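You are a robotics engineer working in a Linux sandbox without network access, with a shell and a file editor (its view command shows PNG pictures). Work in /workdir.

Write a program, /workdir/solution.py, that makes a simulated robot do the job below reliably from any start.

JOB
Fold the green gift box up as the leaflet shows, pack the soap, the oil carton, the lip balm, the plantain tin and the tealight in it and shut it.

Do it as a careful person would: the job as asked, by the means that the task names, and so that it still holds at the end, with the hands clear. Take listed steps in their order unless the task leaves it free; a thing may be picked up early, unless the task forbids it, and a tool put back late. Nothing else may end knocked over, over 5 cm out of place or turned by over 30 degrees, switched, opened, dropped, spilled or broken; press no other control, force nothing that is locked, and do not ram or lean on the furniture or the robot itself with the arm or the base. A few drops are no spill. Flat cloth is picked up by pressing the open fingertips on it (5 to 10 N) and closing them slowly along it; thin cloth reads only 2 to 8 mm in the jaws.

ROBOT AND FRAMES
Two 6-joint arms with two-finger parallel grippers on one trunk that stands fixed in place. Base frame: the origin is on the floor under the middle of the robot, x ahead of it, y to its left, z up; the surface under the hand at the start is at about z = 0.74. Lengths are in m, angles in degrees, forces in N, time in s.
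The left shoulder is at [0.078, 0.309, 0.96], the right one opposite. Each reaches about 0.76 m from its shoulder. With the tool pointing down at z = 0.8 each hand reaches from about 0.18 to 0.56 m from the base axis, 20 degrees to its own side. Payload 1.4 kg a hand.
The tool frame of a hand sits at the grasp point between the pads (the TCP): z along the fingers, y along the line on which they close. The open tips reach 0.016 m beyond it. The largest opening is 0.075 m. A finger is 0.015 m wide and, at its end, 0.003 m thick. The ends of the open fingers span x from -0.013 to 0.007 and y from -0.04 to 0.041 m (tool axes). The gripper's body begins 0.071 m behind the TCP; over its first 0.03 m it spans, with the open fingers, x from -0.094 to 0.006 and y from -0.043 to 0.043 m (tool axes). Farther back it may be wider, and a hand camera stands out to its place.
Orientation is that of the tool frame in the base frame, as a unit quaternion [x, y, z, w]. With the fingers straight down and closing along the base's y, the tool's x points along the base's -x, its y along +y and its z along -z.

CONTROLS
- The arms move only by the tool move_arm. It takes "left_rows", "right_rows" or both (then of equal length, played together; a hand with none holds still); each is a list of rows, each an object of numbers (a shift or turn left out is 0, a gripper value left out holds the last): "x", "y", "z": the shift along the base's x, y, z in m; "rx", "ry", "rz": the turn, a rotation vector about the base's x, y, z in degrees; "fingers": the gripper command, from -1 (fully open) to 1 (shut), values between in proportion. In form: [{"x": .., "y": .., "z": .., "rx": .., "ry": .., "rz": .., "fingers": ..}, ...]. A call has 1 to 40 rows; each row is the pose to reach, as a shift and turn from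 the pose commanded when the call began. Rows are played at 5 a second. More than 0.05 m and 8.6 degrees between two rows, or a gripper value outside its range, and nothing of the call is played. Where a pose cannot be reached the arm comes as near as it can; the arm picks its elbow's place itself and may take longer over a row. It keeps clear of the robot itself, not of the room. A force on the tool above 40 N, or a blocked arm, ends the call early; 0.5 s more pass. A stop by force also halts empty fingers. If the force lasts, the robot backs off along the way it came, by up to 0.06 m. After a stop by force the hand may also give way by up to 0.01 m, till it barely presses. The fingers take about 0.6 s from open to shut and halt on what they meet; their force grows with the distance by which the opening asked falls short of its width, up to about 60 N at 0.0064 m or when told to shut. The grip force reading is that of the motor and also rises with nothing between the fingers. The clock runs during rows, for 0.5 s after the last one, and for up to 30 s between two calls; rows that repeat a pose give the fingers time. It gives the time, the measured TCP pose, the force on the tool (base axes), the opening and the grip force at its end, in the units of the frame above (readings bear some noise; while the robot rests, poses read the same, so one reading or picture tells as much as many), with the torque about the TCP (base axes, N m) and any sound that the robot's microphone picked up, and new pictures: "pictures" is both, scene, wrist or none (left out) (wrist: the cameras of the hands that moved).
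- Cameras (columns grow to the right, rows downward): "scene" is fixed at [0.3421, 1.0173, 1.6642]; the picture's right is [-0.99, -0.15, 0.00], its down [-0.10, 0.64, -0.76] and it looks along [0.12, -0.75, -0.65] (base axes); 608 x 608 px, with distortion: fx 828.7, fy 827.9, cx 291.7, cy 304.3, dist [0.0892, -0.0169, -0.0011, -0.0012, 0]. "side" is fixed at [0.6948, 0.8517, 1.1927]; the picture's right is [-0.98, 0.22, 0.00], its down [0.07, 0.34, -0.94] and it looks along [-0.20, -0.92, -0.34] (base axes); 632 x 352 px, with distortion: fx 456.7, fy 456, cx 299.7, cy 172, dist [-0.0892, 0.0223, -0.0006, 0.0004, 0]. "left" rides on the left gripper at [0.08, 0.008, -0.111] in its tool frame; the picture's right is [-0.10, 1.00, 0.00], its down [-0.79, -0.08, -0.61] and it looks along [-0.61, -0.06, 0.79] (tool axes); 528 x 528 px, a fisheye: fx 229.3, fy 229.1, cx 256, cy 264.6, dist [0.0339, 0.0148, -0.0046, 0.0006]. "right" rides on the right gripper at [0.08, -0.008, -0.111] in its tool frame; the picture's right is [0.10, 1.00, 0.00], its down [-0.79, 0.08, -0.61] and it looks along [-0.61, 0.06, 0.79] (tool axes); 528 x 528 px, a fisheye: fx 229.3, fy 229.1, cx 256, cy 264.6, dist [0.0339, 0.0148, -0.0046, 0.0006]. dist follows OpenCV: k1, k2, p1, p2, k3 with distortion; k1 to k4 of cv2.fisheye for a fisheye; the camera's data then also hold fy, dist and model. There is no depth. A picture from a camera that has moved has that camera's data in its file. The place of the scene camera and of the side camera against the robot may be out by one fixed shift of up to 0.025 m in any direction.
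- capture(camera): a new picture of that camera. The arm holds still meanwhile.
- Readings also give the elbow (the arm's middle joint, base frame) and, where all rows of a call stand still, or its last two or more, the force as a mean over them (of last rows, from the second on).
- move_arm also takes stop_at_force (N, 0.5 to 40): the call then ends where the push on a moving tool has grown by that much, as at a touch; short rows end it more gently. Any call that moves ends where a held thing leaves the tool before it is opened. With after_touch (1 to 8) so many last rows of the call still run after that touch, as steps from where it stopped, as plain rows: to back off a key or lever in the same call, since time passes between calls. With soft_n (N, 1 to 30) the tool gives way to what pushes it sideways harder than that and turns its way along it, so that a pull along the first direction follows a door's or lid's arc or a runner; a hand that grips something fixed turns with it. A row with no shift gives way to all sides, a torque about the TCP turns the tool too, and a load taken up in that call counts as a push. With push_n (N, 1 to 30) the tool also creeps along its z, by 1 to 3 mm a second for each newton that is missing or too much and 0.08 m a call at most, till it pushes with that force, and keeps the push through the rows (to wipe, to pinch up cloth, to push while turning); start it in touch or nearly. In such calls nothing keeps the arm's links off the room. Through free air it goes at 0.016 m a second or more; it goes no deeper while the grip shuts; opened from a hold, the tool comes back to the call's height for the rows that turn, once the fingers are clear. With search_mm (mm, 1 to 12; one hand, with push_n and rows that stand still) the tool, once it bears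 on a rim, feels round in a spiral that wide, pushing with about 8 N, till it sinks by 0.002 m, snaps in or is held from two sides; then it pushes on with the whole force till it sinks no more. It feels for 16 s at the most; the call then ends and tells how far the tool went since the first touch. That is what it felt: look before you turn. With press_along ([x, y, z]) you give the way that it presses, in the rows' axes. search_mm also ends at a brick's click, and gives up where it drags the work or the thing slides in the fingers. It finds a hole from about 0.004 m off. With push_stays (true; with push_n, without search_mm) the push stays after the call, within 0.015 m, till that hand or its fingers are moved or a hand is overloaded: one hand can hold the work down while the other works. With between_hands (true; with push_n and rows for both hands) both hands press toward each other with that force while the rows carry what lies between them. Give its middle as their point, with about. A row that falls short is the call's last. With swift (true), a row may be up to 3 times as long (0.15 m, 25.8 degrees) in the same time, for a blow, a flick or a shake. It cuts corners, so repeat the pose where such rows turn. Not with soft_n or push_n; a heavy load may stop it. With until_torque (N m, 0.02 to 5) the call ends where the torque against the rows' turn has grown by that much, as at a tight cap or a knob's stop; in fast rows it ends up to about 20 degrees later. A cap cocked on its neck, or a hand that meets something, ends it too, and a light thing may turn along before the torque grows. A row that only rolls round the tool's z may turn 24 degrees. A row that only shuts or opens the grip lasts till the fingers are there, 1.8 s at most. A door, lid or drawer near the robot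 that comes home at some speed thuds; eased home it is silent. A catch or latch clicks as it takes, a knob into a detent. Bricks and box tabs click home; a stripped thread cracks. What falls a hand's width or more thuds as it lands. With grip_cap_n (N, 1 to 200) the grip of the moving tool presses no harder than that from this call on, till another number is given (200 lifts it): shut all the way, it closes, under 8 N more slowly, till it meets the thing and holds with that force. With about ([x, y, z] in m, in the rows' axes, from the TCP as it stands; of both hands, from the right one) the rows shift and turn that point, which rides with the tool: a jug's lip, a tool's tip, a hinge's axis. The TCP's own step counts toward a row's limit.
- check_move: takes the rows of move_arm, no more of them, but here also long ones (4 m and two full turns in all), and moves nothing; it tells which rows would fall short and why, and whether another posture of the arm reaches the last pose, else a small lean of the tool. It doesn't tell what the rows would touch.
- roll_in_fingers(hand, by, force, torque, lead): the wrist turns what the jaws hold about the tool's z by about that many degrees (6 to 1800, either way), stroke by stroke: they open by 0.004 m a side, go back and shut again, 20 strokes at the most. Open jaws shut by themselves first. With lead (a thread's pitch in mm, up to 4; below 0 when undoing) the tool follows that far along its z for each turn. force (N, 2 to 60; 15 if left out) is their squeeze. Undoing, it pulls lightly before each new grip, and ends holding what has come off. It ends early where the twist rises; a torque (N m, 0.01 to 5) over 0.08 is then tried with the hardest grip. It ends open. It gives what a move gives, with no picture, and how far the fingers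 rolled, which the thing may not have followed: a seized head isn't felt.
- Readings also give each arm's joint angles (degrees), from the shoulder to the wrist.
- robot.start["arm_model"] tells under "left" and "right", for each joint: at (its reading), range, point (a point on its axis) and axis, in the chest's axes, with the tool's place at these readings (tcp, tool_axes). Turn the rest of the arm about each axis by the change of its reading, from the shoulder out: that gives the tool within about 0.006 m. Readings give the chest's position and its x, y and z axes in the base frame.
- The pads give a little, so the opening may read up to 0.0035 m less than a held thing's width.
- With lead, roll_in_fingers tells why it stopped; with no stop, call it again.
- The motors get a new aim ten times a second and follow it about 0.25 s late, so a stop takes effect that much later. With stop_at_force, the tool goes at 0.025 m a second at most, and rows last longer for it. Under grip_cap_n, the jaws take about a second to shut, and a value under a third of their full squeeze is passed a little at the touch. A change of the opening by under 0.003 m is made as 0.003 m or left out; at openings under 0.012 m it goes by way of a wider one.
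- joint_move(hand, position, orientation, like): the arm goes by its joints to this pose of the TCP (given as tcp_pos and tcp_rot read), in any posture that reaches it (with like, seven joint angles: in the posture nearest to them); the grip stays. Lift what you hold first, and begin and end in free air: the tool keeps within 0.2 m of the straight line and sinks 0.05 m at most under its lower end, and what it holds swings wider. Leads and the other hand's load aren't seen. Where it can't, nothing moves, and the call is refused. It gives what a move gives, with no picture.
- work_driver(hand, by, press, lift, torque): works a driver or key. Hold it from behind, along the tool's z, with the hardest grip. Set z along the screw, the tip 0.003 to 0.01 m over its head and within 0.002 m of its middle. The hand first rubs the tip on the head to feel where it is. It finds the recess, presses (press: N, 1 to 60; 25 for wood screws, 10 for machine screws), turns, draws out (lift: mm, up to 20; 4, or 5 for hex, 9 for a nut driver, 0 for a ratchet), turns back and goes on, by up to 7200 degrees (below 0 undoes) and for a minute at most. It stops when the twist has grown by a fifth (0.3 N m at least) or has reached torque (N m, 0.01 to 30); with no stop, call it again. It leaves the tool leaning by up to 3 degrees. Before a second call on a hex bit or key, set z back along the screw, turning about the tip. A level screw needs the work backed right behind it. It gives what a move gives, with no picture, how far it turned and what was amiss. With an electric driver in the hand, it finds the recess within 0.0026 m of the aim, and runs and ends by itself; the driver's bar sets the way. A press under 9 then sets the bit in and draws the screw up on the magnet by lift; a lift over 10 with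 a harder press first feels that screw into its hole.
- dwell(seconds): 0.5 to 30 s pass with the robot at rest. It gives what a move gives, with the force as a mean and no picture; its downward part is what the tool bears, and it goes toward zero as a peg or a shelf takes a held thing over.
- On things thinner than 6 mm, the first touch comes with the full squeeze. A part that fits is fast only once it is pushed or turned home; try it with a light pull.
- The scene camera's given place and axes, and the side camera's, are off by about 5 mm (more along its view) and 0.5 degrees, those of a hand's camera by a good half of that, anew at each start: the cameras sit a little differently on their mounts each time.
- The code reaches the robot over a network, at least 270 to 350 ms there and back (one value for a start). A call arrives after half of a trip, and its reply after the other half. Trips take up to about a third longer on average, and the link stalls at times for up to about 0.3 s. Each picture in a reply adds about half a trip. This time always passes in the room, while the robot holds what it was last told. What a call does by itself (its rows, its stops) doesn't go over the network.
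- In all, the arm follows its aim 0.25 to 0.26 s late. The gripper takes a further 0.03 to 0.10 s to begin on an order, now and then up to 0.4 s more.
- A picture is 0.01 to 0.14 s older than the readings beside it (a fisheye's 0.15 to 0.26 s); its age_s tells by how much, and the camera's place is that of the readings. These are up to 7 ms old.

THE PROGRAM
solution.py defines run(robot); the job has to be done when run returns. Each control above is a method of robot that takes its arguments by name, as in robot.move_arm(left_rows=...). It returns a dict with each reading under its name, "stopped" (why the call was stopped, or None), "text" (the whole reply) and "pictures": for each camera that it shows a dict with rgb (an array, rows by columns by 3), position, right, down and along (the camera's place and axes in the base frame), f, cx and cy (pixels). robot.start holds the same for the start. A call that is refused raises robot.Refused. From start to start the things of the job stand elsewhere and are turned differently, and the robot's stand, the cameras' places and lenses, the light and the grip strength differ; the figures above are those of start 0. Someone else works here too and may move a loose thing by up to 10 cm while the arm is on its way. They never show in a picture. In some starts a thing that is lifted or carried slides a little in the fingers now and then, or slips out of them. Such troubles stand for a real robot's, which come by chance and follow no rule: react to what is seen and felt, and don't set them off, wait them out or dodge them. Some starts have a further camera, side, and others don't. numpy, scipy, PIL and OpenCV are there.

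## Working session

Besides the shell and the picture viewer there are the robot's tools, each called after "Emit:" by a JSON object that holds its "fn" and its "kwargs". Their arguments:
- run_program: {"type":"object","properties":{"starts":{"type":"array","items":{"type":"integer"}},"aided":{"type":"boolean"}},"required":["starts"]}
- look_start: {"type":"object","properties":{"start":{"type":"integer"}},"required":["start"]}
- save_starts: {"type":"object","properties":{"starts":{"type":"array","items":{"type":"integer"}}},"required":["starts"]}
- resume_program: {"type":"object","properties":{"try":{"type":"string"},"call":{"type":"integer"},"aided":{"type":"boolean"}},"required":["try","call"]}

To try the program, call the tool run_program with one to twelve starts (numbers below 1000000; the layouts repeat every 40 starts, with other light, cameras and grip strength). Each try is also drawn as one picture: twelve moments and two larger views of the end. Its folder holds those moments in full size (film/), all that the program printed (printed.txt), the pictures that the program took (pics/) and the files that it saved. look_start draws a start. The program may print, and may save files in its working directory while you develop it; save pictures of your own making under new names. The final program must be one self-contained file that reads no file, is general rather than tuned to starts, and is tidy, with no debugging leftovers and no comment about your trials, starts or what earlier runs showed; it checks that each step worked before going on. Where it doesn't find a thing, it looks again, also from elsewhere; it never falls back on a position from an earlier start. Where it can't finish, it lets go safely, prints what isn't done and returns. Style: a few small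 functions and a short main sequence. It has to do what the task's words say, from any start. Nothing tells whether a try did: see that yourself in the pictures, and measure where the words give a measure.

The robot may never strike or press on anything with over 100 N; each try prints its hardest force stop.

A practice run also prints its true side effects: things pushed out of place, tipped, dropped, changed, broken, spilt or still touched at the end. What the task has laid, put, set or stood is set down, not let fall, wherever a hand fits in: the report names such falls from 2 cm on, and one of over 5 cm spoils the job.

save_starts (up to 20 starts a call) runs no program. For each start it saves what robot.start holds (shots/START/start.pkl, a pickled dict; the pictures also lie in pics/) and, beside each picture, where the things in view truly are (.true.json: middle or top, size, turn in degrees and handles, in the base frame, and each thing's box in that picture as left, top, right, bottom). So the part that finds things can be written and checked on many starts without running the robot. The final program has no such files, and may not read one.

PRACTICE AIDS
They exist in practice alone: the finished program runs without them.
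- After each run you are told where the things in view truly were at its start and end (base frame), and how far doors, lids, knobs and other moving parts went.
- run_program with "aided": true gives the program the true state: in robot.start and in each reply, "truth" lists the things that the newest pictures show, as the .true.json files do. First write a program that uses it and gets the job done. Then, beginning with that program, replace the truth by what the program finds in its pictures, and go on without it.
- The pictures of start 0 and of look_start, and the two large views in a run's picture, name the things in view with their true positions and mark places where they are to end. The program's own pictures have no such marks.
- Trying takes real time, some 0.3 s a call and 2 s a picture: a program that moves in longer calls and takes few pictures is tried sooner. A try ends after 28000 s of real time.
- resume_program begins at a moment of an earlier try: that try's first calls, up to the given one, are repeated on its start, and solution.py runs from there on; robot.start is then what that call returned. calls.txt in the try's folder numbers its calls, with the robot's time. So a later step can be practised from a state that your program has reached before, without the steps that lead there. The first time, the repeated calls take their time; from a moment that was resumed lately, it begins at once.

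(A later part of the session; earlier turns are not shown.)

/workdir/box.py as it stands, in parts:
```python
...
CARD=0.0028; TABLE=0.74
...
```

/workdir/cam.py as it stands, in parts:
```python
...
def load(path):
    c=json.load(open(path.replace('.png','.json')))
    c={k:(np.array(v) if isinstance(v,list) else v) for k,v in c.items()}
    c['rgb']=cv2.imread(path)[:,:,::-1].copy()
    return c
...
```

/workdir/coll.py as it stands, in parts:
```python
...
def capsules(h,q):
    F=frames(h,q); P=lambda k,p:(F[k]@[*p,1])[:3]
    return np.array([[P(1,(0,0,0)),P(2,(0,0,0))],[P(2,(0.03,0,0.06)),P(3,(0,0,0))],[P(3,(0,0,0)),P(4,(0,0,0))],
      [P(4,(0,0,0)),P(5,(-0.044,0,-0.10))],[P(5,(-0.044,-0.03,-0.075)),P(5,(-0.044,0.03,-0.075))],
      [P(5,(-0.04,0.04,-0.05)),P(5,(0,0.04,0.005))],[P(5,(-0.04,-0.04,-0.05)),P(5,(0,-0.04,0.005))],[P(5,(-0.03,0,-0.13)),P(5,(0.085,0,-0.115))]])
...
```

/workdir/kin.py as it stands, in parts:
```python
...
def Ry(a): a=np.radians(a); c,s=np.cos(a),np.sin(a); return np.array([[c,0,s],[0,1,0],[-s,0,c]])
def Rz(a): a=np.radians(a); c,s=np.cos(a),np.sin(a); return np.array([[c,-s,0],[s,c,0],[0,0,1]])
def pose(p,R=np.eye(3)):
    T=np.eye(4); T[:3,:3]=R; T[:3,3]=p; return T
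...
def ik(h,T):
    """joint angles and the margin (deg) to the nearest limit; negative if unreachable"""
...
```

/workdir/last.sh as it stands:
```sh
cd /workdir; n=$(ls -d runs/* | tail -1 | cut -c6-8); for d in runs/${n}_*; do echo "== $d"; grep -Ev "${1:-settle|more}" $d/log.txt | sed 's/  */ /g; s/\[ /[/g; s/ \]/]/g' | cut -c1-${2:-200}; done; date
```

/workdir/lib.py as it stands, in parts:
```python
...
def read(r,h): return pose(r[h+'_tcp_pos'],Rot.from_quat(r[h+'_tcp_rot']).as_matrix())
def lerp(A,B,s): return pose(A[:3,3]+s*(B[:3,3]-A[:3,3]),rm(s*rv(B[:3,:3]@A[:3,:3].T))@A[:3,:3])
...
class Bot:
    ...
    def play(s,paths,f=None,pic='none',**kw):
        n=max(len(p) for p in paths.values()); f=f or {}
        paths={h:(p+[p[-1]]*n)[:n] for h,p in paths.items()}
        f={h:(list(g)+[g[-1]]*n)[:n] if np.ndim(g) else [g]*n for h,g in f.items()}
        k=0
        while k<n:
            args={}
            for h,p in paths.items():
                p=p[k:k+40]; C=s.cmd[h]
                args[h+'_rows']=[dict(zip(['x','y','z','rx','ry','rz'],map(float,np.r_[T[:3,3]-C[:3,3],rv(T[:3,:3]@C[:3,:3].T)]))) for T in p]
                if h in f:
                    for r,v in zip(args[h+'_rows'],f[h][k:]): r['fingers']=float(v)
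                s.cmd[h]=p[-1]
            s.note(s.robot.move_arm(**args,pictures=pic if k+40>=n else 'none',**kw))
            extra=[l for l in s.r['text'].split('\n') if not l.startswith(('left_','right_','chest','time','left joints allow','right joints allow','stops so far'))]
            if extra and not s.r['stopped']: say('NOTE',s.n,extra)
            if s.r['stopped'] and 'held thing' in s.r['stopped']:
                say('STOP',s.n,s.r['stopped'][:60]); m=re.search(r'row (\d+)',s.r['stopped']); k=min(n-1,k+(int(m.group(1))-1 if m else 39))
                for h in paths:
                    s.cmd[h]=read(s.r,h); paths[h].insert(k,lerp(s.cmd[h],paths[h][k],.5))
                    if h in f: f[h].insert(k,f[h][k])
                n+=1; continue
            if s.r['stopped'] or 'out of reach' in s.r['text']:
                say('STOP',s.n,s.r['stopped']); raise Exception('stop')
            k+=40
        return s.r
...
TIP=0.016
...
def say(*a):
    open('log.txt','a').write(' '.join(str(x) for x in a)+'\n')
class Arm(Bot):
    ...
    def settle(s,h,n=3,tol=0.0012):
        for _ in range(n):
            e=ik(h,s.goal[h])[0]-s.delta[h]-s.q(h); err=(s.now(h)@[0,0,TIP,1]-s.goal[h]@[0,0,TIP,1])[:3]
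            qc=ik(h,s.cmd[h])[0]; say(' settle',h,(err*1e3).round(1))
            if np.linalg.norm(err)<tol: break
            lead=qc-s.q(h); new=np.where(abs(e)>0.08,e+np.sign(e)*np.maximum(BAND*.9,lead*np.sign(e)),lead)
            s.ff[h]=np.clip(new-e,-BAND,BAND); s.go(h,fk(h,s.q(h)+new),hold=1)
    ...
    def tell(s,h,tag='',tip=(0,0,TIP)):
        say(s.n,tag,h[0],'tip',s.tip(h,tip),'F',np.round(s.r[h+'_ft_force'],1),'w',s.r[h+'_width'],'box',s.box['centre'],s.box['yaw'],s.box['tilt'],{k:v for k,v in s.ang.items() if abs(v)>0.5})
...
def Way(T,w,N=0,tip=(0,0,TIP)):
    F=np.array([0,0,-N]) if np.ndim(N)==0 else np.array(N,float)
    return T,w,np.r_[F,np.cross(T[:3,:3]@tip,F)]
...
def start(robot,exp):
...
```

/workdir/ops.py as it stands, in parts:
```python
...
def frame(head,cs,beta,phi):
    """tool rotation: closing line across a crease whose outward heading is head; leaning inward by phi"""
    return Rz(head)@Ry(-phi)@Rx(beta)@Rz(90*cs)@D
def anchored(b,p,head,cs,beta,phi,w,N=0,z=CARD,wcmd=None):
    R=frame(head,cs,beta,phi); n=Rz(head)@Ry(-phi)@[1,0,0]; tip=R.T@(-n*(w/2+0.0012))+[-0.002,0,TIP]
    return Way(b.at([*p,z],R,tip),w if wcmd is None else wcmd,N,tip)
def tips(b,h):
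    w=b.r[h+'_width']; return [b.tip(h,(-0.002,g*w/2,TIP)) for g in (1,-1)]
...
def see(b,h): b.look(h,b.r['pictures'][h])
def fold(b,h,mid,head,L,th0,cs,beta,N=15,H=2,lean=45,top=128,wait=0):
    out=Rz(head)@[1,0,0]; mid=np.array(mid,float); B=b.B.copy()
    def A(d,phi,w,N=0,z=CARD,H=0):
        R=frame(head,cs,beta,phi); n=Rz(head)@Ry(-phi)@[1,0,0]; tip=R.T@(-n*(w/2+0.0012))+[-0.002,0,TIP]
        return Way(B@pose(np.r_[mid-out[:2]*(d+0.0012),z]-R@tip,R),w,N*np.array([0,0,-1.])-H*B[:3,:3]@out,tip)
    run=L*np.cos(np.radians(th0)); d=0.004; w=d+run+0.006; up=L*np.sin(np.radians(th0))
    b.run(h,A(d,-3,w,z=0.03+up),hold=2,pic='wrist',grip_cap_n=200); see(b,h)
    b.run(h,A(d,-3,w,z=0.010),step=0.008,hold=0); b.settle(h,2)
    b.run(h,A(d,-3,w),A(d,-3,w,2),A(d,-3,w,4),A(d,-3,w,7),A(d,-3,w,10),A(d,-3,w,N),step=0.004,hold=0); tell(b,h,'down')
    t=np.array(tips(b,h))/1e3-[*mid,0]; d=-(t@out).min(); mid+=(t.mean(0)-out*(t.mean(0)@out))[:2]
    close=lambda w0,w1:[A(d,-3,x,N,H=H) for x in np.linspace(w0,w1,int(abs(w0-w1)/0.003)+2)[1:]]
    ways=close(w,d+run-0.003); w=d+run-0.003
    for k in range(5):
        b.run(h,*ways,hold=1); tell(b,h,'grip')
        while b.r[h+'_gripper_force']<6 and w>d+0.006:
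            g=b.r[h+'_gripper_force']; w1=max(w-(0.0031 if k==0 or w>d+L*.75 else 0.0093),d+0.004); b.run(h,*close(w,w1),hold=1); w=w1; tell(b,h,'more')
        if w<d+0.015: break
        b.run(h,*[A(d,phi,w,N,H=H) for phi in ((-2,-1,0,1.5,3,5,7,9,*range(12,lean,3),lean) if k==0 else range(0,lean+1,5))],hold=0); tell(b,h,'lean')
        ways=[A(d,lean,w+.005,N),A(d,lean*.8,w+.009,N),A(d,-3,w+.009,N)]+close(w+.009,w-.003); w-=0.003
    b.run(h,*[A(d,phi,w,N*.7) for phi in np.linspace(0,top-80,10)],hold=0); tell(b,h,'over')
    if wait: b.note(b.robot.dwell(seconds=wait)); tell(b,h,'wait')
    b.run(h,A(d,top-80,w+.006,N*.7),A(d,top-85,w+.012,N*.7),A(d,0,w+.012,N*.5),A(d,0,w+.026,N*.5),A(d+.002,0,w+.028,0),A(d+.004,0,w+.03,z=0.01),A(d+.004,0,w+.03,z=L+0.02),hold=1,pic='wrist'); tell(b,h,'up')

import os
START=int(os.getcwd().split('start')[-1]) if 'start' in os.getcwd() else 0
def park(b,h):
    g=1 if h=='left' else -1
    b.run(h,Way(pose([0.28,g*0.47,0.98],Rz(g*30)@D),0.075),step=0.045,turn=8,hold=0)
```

```bash
cd /workdir; python3 - <<'EOF'
s=open('lib.py').read()
a=s.index("            if s.r['stopped'] and 'held thing'"); b=s.index("            if s.r['stopped'] or 'out of reach'")
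s=s[:a]+'''            if s.r['stopped'] and 'held thing' in s.r['stopped']:
                say('STOP',s.n,s.r['stopped'][:30]); m=re.search(r'row (\\d+)',s.r['stopped']); k=max(0,min(n-1,k+(int(m.group(1))-2 if m else 39)))
                for h in paths:
                    s.cmd[h]=read(s.r,h); paths[h][k:k]=[lerp(s.cmd[h],paths[h][k],t) for t in (.15,.35,.55,.8)]
                    if h in f: f[h][k:k]=[f[h][k]]*4
                n+=4; continue
'''+s[b:]
open('lib.py','w').write(s)
s=open('ops.py').read()
a=s.index("def fold("); b=s.index("import os")
s=s[:a]+'''def sind(a): return np.sin(np.radians(a))
def cosd(a): return np.cos(np.radians(a))
def fold(b,h,mid,head,L,th0,cs,beta,N=15,H=2,lean=45,top=160):
    out=Rz(head)@[1,0,0]; mid=np.array(mid,float); B=b.B.copy()
    def A(d,phi,w,N=0,z=CARD,H=0):
        R=frame(head,cs,beta,phi); n=Rz(head)@Ry(-phi)@[1,0,0]; tip=R.T@(-n*(w/2+0.0012))+[-0.002,0,TIP]
        return Way(B@pose(np.r_[mid-out[:2]*(d+0.0012),z]-R@tip,R),w,N*np.array([0,0,-1.])-H*B[:3,:3]@out,tip)
    run=L*cosd(th0); d=0.004; w=d+run+0.006; up=L*sind(th0)
    b.run(h,A(d,-3,w,z=0.03+up),hold=2,pic='wrist',grip_cap_n=200); see(b,h)
    b.run(h,A(d,-3,w,z=0.010),step=0.008,hold=0); b.settle(h,2)
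    b.run(h,A(d,-3,w),A(d,-3,w,2),A(d,-3,w,4),A(d,-3,w,7),A(d,-3,w,10),A(d,-3,w,N),step=0.004,hold=0); tell(b,h,'down')
    t=np.array(tips(b,h))/1e3-[*mid,0]; d=-(t@out).min(); mid+=(t.mean(0)-out*(t.mean(0)@out))[:2]
    N+=np.clip(25-b.r[h+'_ft_force'][2],0,6)
    close=lambda w0,w1:[A(d,-3,x,N,H=H) for x in np.linspace(w0,w1,int(abs(w0-w1)/0.003)+2)[1:]]
    ways=close(w,d+run-0.003); w=d+run-0.003
    for k in range(5):
        b.run(h,*ways,hold=1); tell(b,h,'grip')
        while b.r[h+'_gripper_force']<3.5 and w>d+0.006:
            w1=max(w-(0.0031 if k==0 or w>d+L*.75 else 0.0093),d+0.004); b.run(h,*close(w,w1),hold=1); w=w1; tell(b,h,'more')
        if w<d+0.015: break
        b.run(h,*[A(d,phi,w,N,H=H) for phi in ((-2,-1,0,1.5,3,5,7,9,*range(12,lean,3),lean) if k==0 else range(0,lean+1,5))],hold=0); tell(b,h,'lean')
        ways=[A(d,lean,w+.005,N),A(d,lean*.8,w+.009,N),A(d,-3,w+.009,N)]+close(w+.009,w-.003); w-=0.003
        if top<60 and k==1: break
    if top<60:
        b.run(h,*ways[:3],A(d,-3,w+.012,0),A(d,-3,w+.012,z=.012),A(d,-3,w+.012,z=.05),hold=1); return tell(b,h,'up')
    N=min(N,13)
    b.run(h,*[A(d,phi,w,N) for phi in np.linspace(0,45,10)],hold=0); tell(b,h,'over')
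    d2=L-0.002; w2=min(0.075,d2+L*cosd(62)+0.007)
    b.run(h,A(d,45,w+.006,N),A(d,40,w+.012,N),A(d,0,w+.026,N*.5),A(d,0,w+.026,0),A(d,0,w+.028,z=.011),A(d2,5,w2,z=.011),A(d2,5,w2,z=.006),A(d2,5,w2),A(d2,5,w2,3),A(d2,5,w2,7),A(d2,5,w2,N),hold=0); tell(b,h,'anchor')
    t=np.array(tips(b,h))/1e3-[*mid,0]; d3=-(t@out).min(); ways=[]
    for th in np.linspace(70,top,16):
        r=0.65*L; x,z=d3+r*cosd(th)+0.002*sind(th),r*sind(th)-0.002*cosd(th)-0.0014
        phi=np.degrees(np.arctan2(z,x)); w=np.hypot(x,z)
        if th<90+phi: phi=min(phi,5+(th-70)*.65); w=d3*cosd(phi)+L*cosd(th-phi)+0.0014
        ways.append(A(d3,phi,w,N))
    b.run(h,*ways,hold=1); tell(b,h,'flat')
    b.run(h,*ways[::-2],A(d3,5,w2,N*.5),A(d3,5,w2,0),A(d3,5,w2,z=.012),A(d3,5,w2,z=L+0.025),hold=1,pic='wrist'); tell(b,h,'up')

'''+s[b:]
open('ops.py','w').write(s)
EOF
cat > solution.py <<'EOF'
import sys; sys.path.insert(0,'/workdir')
from ops import *
def run(robot): start(robot,exp)
def exp(b):
    h='right'; park(b,'left')
    b.run(h,anchored(b,(0.09,0),0,1,20,0,0.075,z=0.12),hold=2,pic='wrist'); see(b,h)
    fold(b,h,(0.1015,0),0,0.0476,0,1,20)
    b.run(h,anchored(b,(0.05,0),0,1,20,0,0.06,z=0.10),anchored(b,(-0.09,0),180,-1,-20,0,0.06,z=0.10))
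    fold(b,h,(-0.1015,0),180,0.0476,0,-1,-20)
EOF
cat > mock.py <<'EOF'
"""kinematic stand-in that only catches coding errors and reach problems"""
import sys,os,pickle,json,glob,re; sys.path.insert(0,'/workdir')
import numpy as np
from scipy.spatial.transform import Rotation as Rot
S=int(sys.argv[1]); os.makedirs(f'/tmp/mock_start{S}',exist_ok=True); os.chdir(f'/tmp/mock_start{S}'); open('log.txt','w')
import lib, kin
lib.Arm.look=lambda s,h,c=None:None
class R:
    def __init__(s):
        s.start=pickle.load(open(f'/workdir/shots/{S%40}/start.pkl','rb')); s.start['truth']=[t for f in glob.glob(f'/workdir/shots/{S%40}/pics/*.true.json') for t in json.load(open(f))['things']]
        s.r=dict(s.start); s.k=0
    def move_arm(s,pictures='none',**kw):
        for h in ('left','right'):
            rows=kw.get(h+'_rows')
            if not rows: continue
            P=np.array([[r[k] for k in ('x','y','z')] for r in rows]); assert len(rows)<=40 and np.linalg.norm(np.diff(np.r_[[[0,0,0]],P],axis=0),axis=1).max()<0.05
            r=rows[-1]; s.r[h+'_tcp_pos']=np.array(s.r[h+'_tcp_pos'])+P[-1]; s.r[h+'_tcp_rot']=(Rot.from_rotvec([r['rx'],r['ry'],r['rz']],degrees=True)*Rot.from_quat(s.r[h+'_tcp_rot'])).as_quat()
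            if 'fingers' in r: s.r[h+'_width']=(1-r['fingers'])*.0375
            s.r['time']+=len(rows)*.2+.9; s.k+=1; s.r[h+'_gripper_force']=8 if s.r[h+'_width']>.04 else 0
        s.r['stopped']=None; s.r['text']='time'; return dict(s.r)
    def dwell(s,seconds): return dict(s.r)
    def capture(s,camera): return dict(s.r)
import runpy; r=R(); runpy.run_path('/workdir/solution.py')['run'](r); print('time',r.r['time'],'calls',r.k)
print(''.join(l for l in open('log.txt') if not re.match(r' settle|\d+ ',l)))
EOF
python3 mock.py 24
```

```text
time 121.3 calls 45
```

Emit:
{"fn": "run_program", "kwargs": {"starts": [24,64], "aided": true}}

```text
start 24: the program ran to its end; ended at 87 s after 30 calls; force stops 0; side effects: gift box is still touched; picture: runs/028_start24/film.png
truly, at the start (base frame, m): green gift box middle [0.398, -0.106, 0.741], turned 156.0 degrees; soap middle [0.339, 0.307, 0.75], turned -7.0 degrees; green gift box inside top [0.397, -0.107, 0.743], turned 156.0 degrees; oil carton middle [0.38, -0.518, 0.751], turned 153.0 degrees; lip balm middle [0.389, -0.411, 0.751], turned -65.0 degrees; plantain tin middle [0.345, 0.199, 0.749], turned 168.0 degrees; tealight middle [0.458, 0.235, 0.748], turned -103.0 degrees; green gift box lid middle [0.325, -0.267, 0.741], turned to -0.0 degrees (shut 90.0, open 0.0); green gift box back wall middle [0.361, -0.189, 0.741], turned to -0.0 degrees (shut 90.0, open 0.0); green gift box left lid wing middle [0.429, -0.317, 0.741], turned to 0.0 degrees (shut 90.0, open 0.0); green gift box lid flap middle [0.292, -0.342, 0.741], turned to 0.0 degrees (shut 90.0, open 0.0); green gift box right front ear middle [0.321, 0.03, 0.741], turned to -0.0 degrees (shut 90.0,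 open 0.0); green gift box left back ear middle [0.476, -0.24, 0.741], turned to 0.0 degrees (shut 90.0, open 0.0); green gift box right lid wing middle [0.219, -0.222, 0.741], turned to 0.0 degrees (shut 90.0, open 0.0); green gift box right back ear middle [0.246, -0.137, 0.741], turned to 0.0 degrees (shut 90.0, open 0.0); green gift box right side middle [0.283, -0.054, 0.741], turned to 0.0 degrees (shut 90.0, open 0.0)
truly, at the end (base frame, m): green gift box middle [0.361, -0.089, 0.741], turned 159.0 degrees; soap middle [0.339, 0.307, 0.75], turned -7.0 degrees; green gift box inside top [0.361, -0.091, 0.743], turned 159.0 degrees; oil carton middle [0.38, -0.518, 0.751], turned 153.0 degrees; lip balm middle [0.389, -0.411, 0.751], turned -65.0 degrees; plantain tin middle [0.345, 0.199, 0.749], turned 168.0 degrees; tealight middle [0.458, 0.235, 0.748], turned -103.0 degrees; green gift box right side middle [0.243, -0.045, 0.741], turned to 0.0 degrees (shut 90.0, open 0.0); green gift box right back ear middle [0.212, -0.129, 0.742], turned to 0.1 degrees (shut 90.0, open 0.0); green gift box right front ear middle [0.276, 0.042, 0.742], turned to 0.5 degrees (shut 90.0, open 0.0); green gift box back wall middle [0.329, -0.174, 0.741], turned to 0.0 degrees (shut 90.0, open 0.0); green gift box front wall middle [0.394, -0.004, 0.742], turned to 0.5 degrees (shut 90.0, open 0.0); green gift box right lid wing middle [0.19, -0.217, 0.742], turned to 0.0 degrees (shut 90.0, open 0.0); green gift box wall top middle [0.403, 0.022, 0.742], turned to -0.0 degrees (shut 90.0, open 0.0); green gift box inner wall middle [0.413, 0.048, 0.742], turned to -0.0 degrees (shut 90.0, open 0.0); green gift box lid middle [0.299, -0.255, 0.742], turned to -0.0 degrees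 (shut 90.0, open 0.0)
truly, parts that move: green gift box lid turns from 90 (shut) to 0 (open) degrees: -0 at the start, -0.2 to 0.2 on the way, -0 at the end; green gift box back wall turns from 90 (shut) to 0 (open) degrees: -0 at the start, -0 to 0.7 on the way, 0 at the end; green gift box left lid wing turns from 90 (shut) to 0 (open) degrees: 0 at the start, 0 to 1.5 on the way, 1.5 at the end; green gift box lid flap turns from 90 (shut) to 0 (open) degrees: 0 at the start, 0 to 0 on the way, 0 at the end; green gift box right front ear turns from 90 (shut) to 0 (open) degrees: -0 at the start, -0 to 0.5 on the way, 0.5 at the end; green gift box left back ear turns from 90 (shut) to 0 (open) degrees: 0 at the start, 0 to 0.7 on the way, 0.7 at the end; green gift box right lid wing turns from 90 (shut) to 0 (open) degrees: 0 at the start, 0 to 0 on the way, 0 at the end; green gift box right back ear turns from 90 (shut) to 0 (open) degrees: 0 at the start, 0 to 0.1 on the way, 0.1 at the end

start 64: the program ran to its end; ended at 139 s after 43 calls; force stops 0; side effects: none; picture: runs/028_start64/film.png
truly, at the start (base frame, m): green gift box middle [0.398, -0.106, 0.741], turned 156.0 degrees; soap middle [0.34, 0.307, 0.75], turned -7.0 degrees; green gift box inside top [0.397, -0.107, 0.743], turned 156.0 degrees; oil carton middle [0.379, -0.518, 0.751], turned 153.0 degrees; lip balm middle [0.389, -0.411, 0.751], turned -65.0 degrees; plantain tin middle [0.345, 0.198, 0.749], turned 168.0 degrees; tealight middle [0.458, 0.235, 0.748], turned -103.0 degrees; green gift box right front ear middle [0.321, 0.03, 0.741], turned to -0.0 degrees (shut 90.0, open 0.0); green gift box right side middle [0.283, -0.054, 0.741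], turned to 0.0 degrees (shut 90.0, open 0.0); green gift box inner wall middle [0.458, 0.028, 0.741], turned to -0.0 degrees (shut 90.0, open 0.0); green gift box wall top middle [0.447, 0.003, 0.741], turned to -0.0 degrees (shut 90.0, open 0.0); green gift box front wall middle [0.436, -0.023, 0.741], turned to -0.0 degrees (shut 90.0, open 0.0); green gift box lid middle [0.325, -0.267, 0.741], turned to -0.0 degrees (shut 90.0, open 0.0); green gift box back wall middle [0.36, -0.189, 0.741], turned to -0.0 degrees (shut 90.0, open 0.0); green gift box right lid wing middle [0.219, -0.223, 0.741], turned to 0.0 degrees (shut 90.0, open 0.0); green gift box lid flap middle [0.291, -0.342, 0.741], turned to 0.0 degrees (shut 90.0, open 0.0)
truly, at the end (base frame, m): green gift box middle [0.384, -0.097, 0.741], turned 155.0 degrees; soap middle [0.34, 0.307, 0.75], turned -7.0 degrees; green gift box inside top [0.383, -0.098, 0.743], turned 155.0 degrees; oil carton middle [0.379, -0.518, 0.751], turned 153.0 degrees; lip balm middle [0.389, -0.411, 0.751], turned -65.0 degrees; plantain tin middle [0.345, 0.198, 0.749], turned 168.0 degrees; tealight middle [0.458, 0.235, 0.748], turned -103.0 degrees; green gift box right side middle [0.27, -0.044, 0.746], turned to 11.2 degrees (shut 90.0, open 0.0); green gift box right front ear middle [0.309, 0.04, 0.747], turned to 0.6 degrees (shut 90.0, open 0.0); green gift box right back ear middle [0.232, -0.127, 0.747], turned to 0.8 degrees (shut 90.0, open 0.0); green gift box front wall middle [0.422, -0.014, 0.742], turned to 0.3 degrees (shut 90.0, open 0.0); green gift box back wall middle [0.346, -0.18, 0.742], turned to 0.0 degrees (shut 90.0, open 0.0); green gift box wall top middle [0.434, 0.011, 0.742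], turned to 0.0 degrees (shut 90.0, open 0.0); green gift box inner wall middle [0.445, 0.036, 0.742], turned to 0.0 degrees (shut 90.0, open 0.0); green gift box right lid wing middle [0.204, -0.212, 0.742], turned to 0.2 degrees (shut 90.0, open 0.0); green gift box left side middle [0.487, -0.144, 0.763], turned to 61.4 degrees (shut 90.0, open 0.0)
truly, parts that move: green gift box right front ear turns from 90 (shut) to 0 (open) degrees: -0 at the start, -0 to 0.9 on the way, 0.6 at the end; green gift box right side turns from 90 (shut) to 0 (open) degrees: 0 at the start, 0 to 72.8 on the way, 11.2 at the end; green gift box inner wall turns from 90 (shut) to 0 (open) degrees: -0 at the start, -0 to -0 on the way, 0 at the end; green gift box wall top turns from 90 (shut) to 0 (open) degrees: -0 at the start, -0 to -0 on the way, 0 at the end; green gift box front wall turns from 90 (shut) to 0 (open) degrees: -0 at the start, -0 to 0.4 on the way, 0.3 at the end; green gift box lid turns from 90 (shut) to 0 (open) degrees: -0 at the start, -0.2 to 0.1 on the way, -0 at the end; green gift box back wall turns from 90 (shut) to 0 (open) degrees: -0 at the start, -0 to 0.8 on the way, 0 at the end; green gift box right lid wing turns from 90 (shut) to 0 (open) degrees: 0 at the start, 0 to 0.2 on the way, 0.2 at the end
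```

```bash
cd /workdir; bash last.sh 'settle|more|look|down'
```

```text
== runs/028_start24
8 grip r [95.9 -0.1 3.3] [145.2 -0.1 1.1] F [4. -1. 18.] w 49.4 g 9.4 [0.399, -0.106, 0.741] 156.0 0 
9 lean r [90.3 -1.1 1.] [122.6 -1.3 34.6] F [-8. -2. 26.] w 46.6 g 0.1 [0.399, -0.106, 0.741] 156.0 0 side+=4
10 grip r [97.7 1.3 3.8] [144.3 2. 3.] F [5. 1. 18.] w 46.6 g 9.1 [0.403, -0.106, 0.741] 155.0 0 side+=4
11 lean r [91.9 0.1 1.7] [123.5 0.7 34.6] F [-3. -4. 22.] w 45.6 g 2.2 [0.403, -0.105, 0.741] 155.0 0 side+=52
12 grip r [97. 1.3 3.6] [141.8 2.1 2.9] F [6. 0. 17.] w 44.9 g 21.9 [0.404, -0.106, 0.741] 155.0 0 side+=18
STOP 13 stopped in row 9 (right hand):
14 lean r [82.8 -3.3 -3.5] [111.6 -2.3 25.7] F [-8. -4. 28.] w 41.0 g 0.0 [0.409, -0.104, 0.741] 155.0 0 side+=30
15 grip r [94.4 -1.5 1.6] [134.4 0.3 1.] F [5. 1. 21.] w 40.1 g 3.0 [0.41, -0.104, 0.742] 155.0 0 
17 lean r [90.6 -0.8 -0.1] [110.7 -1. 20.9] F [-1. -4. 21.] w 29.0 g 0.1 [0.411, -0.104, 0.741] 155.0 0 side+=10
18 grip r [98.1 -0.2 1.7] [125.6 0.9 1.5] F [6. -1. 20.] w 27.6 g 2.1 [0.411, -0.104, 0.743] 155.0 1 side+=1
21 over r [98.7 -0.4 2.5] [103.9 -0.6 7.8] F [4. -3. 12.] w 7.4 g 0.1 [0.409, -0.102, 0.742] 155.0 0 
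22 anchor r [73.5 -7.3 3.] [147.8 -7.7 7.1] F [2. -2. 23.] w 74.4 g 0.2 [0.38, -0.097, 0.741] 157.0 0 side+=11
23 flat r [114. -5.4 3.7] [117.6 -6.2 11.2] F [6. -2. 11.] w 8.4 g 0.0 [0.363, -0.09, 0.748] 160.0 4 wing+=2 side+=4
24 up r [110. -15.4 65.] [184.7 -19.1 69.1] F [-2. -0. -3.] w 74.9 g 0.0 [0.36, -0.09, 0.741] 160.0 0 wing+=2 side+=14
NOTE 30 ["right hand out of reach, approached as far as the arm can: row 6 (row 6: the arm would meet the robot's body; short by 0.003 m and 1.0 degrees)"]
STOP 30 None
y", line 142, in g
 out=fn(s,*a,**k); s.snaps[s.n]=(s.r['time'],s.r['left_tcp_pos'],s.r['right_tcp_pos'],copy.deepcopy({k:getattr(s,k) for k in KEEP})); return out
 File "/workdir/lib.py", line 130, in run_ways
 s.play({h:rows+[rows[-1]]*hold},{h:fs},pic,**kw)
 ~~~~~~^^^^^^^^^^^^^^^^^^^^^^^^^^^^^^^^^^^^^^^^^^
 File "/workdir/lib.py", line 43, in play
 say('STOP',s.n,s.r['stopped']); raise Exception('stop')
 ^^^^^^^^^^^^^^^^^^^^^^^
Exception: stop

== runs/028_start64
8 grip r [96.2 1. 2.3] [144.7 1.5 0.3] F [6. -1. 19.] w 48.6 g 4.4 [0.4, -0.107, 0.741] 156.0 0 
9 lean r [90.1 0.3 0.5] [122.5 0.3 34.2] F [-7. -4. 27.] w 46.7 g 0.1 [0.4, -0.107, 0.741] 156.0 0 side+=1
10 grip r [97.5 1.6 2.3] [144.8 2.3 1.3] F [3. -1. 18.] w 47.3 g 10.6 [0.402, -0.106, 0.741] 155.0 0 side+=2
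11 lean r [94.8 2.7 2.1] [124.3 1.9 34.] F [-3. -2. 22.] w 43.5 g 0.1 [0.402, -0.106, 0.742] 156.0 0 side+=11
12 grip r [100.2 2.4 2.6] [143.5 2.4 2.3] F [4. -1. 18.] w 43.3 g 12.7 [0.404, -0.106, 0.746] 156.0 2 back=1 side+=5
13 lean r [91.1 0.4 1.6] [120.9 0.6 32.9] F [-1. -2. 22.] w 43.2 g 12.5 [0.404, -0.106, 0.741] 156.0 0 side+=50
14 grip r [102.6 3.1 2.7] [143.2 3. 2.9] F [6. -1. 18.] w 40.6 g 12.4 [0.404, -0.106, 0.742] 156.0 1 side+=8
15 lean r [93.2 1.4 4.] [120.9 1.7 33.7] F [-3. -4. 24.] w 40.6 g 11.4 [0.404, -0.106, 0.741] 156.0 0 side+=55
16 grip r [101.5 2.8 3.6] [140.4 2.7 3.6] F [6. -1. 19.] w 38.9 g 16.9 [0.405, -0.106, 0.741] 156.0 0 side+=17
17 lean r [91.6 1.6 4.6] [118. 1.7 33.1] F [-3. -3. 25.] w 38.9 g 17.0 [0.405, -0.106, 0.741] 156.0 0 side+=65
18 over r [95.3 3.7 10.2] [120.3 3.2 36.9] F [-2. -2. 16.] w 36.6 g 11.7 [0.405, -0.106, 0.741] 156.0 0 side+=65
19 anchor r [69. -9.2 2.6] [143.4 -11.6 7.4] F [2. 0. 19.] w 74.6 g 0.3 [0.38, -0.097, 0.741] 158.0 0 side+=25
20 flat r [75.6 -10.1 12.7] [79.9 -11. 25.2] F [2. -3. 14.] w 13.3 g 5.3 [0.405, -0.086, 0.741] 155.0 0 side+=141 bear+=-8 fear+=-8
21 up r [72.1 -18.8 75.1] [146.8 -16.9 81.9] F [-1. 1. -3.] w 75.0 g 0.0 [0.403, -0.087, 0.741] 155.0 0 side+=76 bear+=-1 fear+=-1
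28 grip r [-147.6 -5.7 1.] [-101.9 -5.7 2.7] F [-8. -2. 14.] w 45.7 g 5.6 [0.401, -0.085, 0.741] 155.0 0 side+=76 bear+=-1 fear+=-1
29 lean r [-130.4 -5.6 34.3] [-99.2 -5.9 3.4] F [-6. 3. 15.] w 43.9 g 14.1 [0.401, -0.085, 0.741] 155.0 0 side-=48 side+=76 bear+=-1 fear+=-1
30 grip r [-144.8 -6.1 2.2] [-101.5 -5.8 3.5] F [-6. -3. 16.] w 43.3 g 14.4 [0.4, -0.085, 0.741] 155.0 0 side-=16 side+=76 bear+=-1 fear+=-1
31 lean r [-129.8 -5.6 33.5] [-98.9 -5.5 3.3] F [-5. 2. 15.] w 43.2 g 13.1 [0.401, -0.086, 0.741] 155.0 0 side-=62 side+=76 bear+=-1 fear+=-1
32 grip r [-142.8 -6.6 2.5] [-102. -6.3 3.8] F [-7. -2. 16.] w 40.8 g 14.8 [0.4, -0.085, 0.741] 155.0 0 side-=25 side+=76 bear+=-1 fear+=-1
33 lean r [-126. -6.6 32.6] [-97.7 -7.2 4.4] F [-5. 3. 17.] w 39.9 g 8.9 [0.4, -0.085, 0.741] 155.0 0 side-=73 side+=76 bear+=-1 fear+=-1
34 grip r [-142.7 -9. 2.8] [-107.7 -8.5 3.] F [-5. -3. 15.] w 35.0 g 1.2 [0.402, -0.087, 0.742] 154.0 0 side+=76 bear+=-1 fear+=-1
36 lean r [-127.4 -7.1 20.2] [-110.4 -7.4 2.5] F [-6. 3. 13.] w 24.5 g 0.1 [0.403, -0.088, 0.742] 154.0 0 side+=76 bear+=-1 fear+=-1
37 grip r [-138.6 -8.3 2.8] [-115.1 -7.7 2.7] F [-8. -3. 16.] w 23.5 g 0.8 [0.404, -0.09, 0.742] 154.0 0 side+=76 bear+=-1 fear+=-1
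40 over r [-120.4 -6.8 6.1] [-117.5 -6.9 2.9] F [-5. 3. 13.] w 4.3 g 0.0 [0.406, -0.092, 0.742] 154.0 0 fear-=1 bear-=1 side+=76 bear+=-1 fear+=-1
41 anchor r [-146.2 -2.9 8.2] [-71.5 -1.7 1.9] F [-1. -1. 19.] w 75.0 g 0.1 [0.414, -0.099, 0.741] 154.0 0 fear-=1 side-=6 bear-=1 side+=76 bear+=-1 fear+=-1
NOTE 42 ['the right forearm leant on something, up to 14 N']
42 flat r [-64.3 -1. 12.] [-59.7 -0.6 4.6] F [-4. 1. 14.] w 8.7 g 0.1 [0.409, -0.095, 0.741] 154.0 0 fear-=1 side-=11 bear-=1 side+=59 bear+=-1 fear+=-1
NOTE 43 ['the right forearm leant on something, up to 13 N']
43 up r [-130.5 13.2 80.2] [-55.7 12.7 74.4] F [-0. -0. -4.] w 75.0 g 0.1 [0.384, -0.097, 0.741] 155.0 0 side-=11 bear-=1 side+=61 bear+=-1 fear+=-1
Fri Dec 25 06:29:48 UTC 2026
```

```bash
cd /workdir; python3 coll.py | cut -c1-200; python3 - <<'EOF'
import sys; sys.path.insert(0,'/workdir')
import pickle,numpy as np
from lib import *
import coll
for d,n in (('runs/028_start24',30),('runs/028_start64',42)):
    L=pickle.load(open(d+'/log.pkl','rb')); r=[x for x in L if x['n']==n][0]
    q=ik('right',read(r,'right'))[0]; print(q.round(0)); print(coll.capsules('right',q).reshape(8,6).round(3)[[2,3,4,7]])
EOF
```

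```text
[ 0.04   0.04   0.065  0.028 -0.001 -0.004  0.01  -0.011] 101 [-0.022 -0.011  0.001  0.011  0.026] [-0.017 -0.004  0.008]
Counter({(2, 2): 79, (7, 2): 7, (7, 3): 5, (6, 2): 3, (2, 7): 3, (6, 6): 2, (3, 5): 1, (6, 5): 1})
[0.3  0.06 0.81] W [0.25 0.04 0.98] cam [0.17 0.01 0.86] j4 [0.23 0.01 1.04]
[0.24 0.02 0.81] W [ 0.2  -0.03  0.97] cam [ 0.11 -0.01  0.87] j4 [ 0.18 -0.06  1.04]
[0.23 0.04 0.81] W [0.15 0.01 0.96] cam [ 0.19 -0.08  0.87] j4 [ 0.14 -0.03  1.02]
[0.24 0.01 0.8 ] W [ 0.23 -0.08  0.95] cam [ 0.12 -0.03  0.87] j4 [ 0.2  -0.11  1.01]
[ 0.3  -0.06  0.81] W [ 0.25 -0.1   0.97] cam [ 0.17 -0.04  0.87] j4 [ 0.22 -0.13  1.03]
[0.23 0.05 0.82] W [ 0.18 -0.06  0.94] cam [0.1  0.03 0.88] j4 [ 0.16 -0.11  0.99]
[ 0.27 -0.1   0.82] W [ 0.22 -0.17  0.97] cam [ 0.14 -0.14  0.87] j4 [ 0.19 -0.2   1.03]
[ 0.28 -0.07  0.83] W [ 0.21 -0.11  0.98] cam [ 0.17 -0.16  0.86] j4 [ 0.19 -0.14  1.04]
[0.24 0.05 0.84] W [0.16 0.04 0.99] cam [ 0.11 -0.    0.87] j4 [0.15 0.01 1.06]
[ 0.23 -0.15  0.81] W [ 0.18 -0.15  0.98] cam [ 0.11 -0.21  0.87] j4 [ 0.16 -0.18  1.04]
[0.2  0.01 0.81] W [ 0.17 -0.04  0.98] cam [ 0.08 -0.05  0.87] j4 [ 0.16 -0.07  1.04]
[ 0.22 -0.2   0.84] W [ 0.24 -0.23  1.  ] cam [ 0.13 -0.25  0.93] j4 [ 0.23 -0.23  1.08]
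[ 0.18 -0.04  0.81] W [ 0.19 -0.09  0.97] cam [ 0.07 -0.06  0.9 ] j4 [ 0.18 -0.11  1.05]
[ 0.24 -0.1   0.84] W [ 0.12 -0.05  0.96] cam [ 0.17 -0.18  0.94] j4 [ 0.12 -0.06  1.04]
[ 55.  22. 136.   1.  87. -17.]
[[ 0.211 -0.081  0.998  0.225 -0.06   0.928]
 [ 0.225 -0.06   0.928  0.235 -0.039  0.866]
 [ 0.268 -0.041  0.844  0.211 -0.022  0.841]
 [ 0.227 -0.061  0.89   0.198 -0.16   0.836]]
[ 20.  75.  57.  84.  38. -58.]
[[ 0.528 -0.132  0.911  0.487 -0.147  0.85 ]
 [ 0.487 -0.147  0.85   0.447 -0.106  0.817]
 [ 0.448 -0.095  0.78   0.416 -0.085  0.83 ]
 [ 0.457 -0.135  0.829  0.38  -0.214  0.795]]
```

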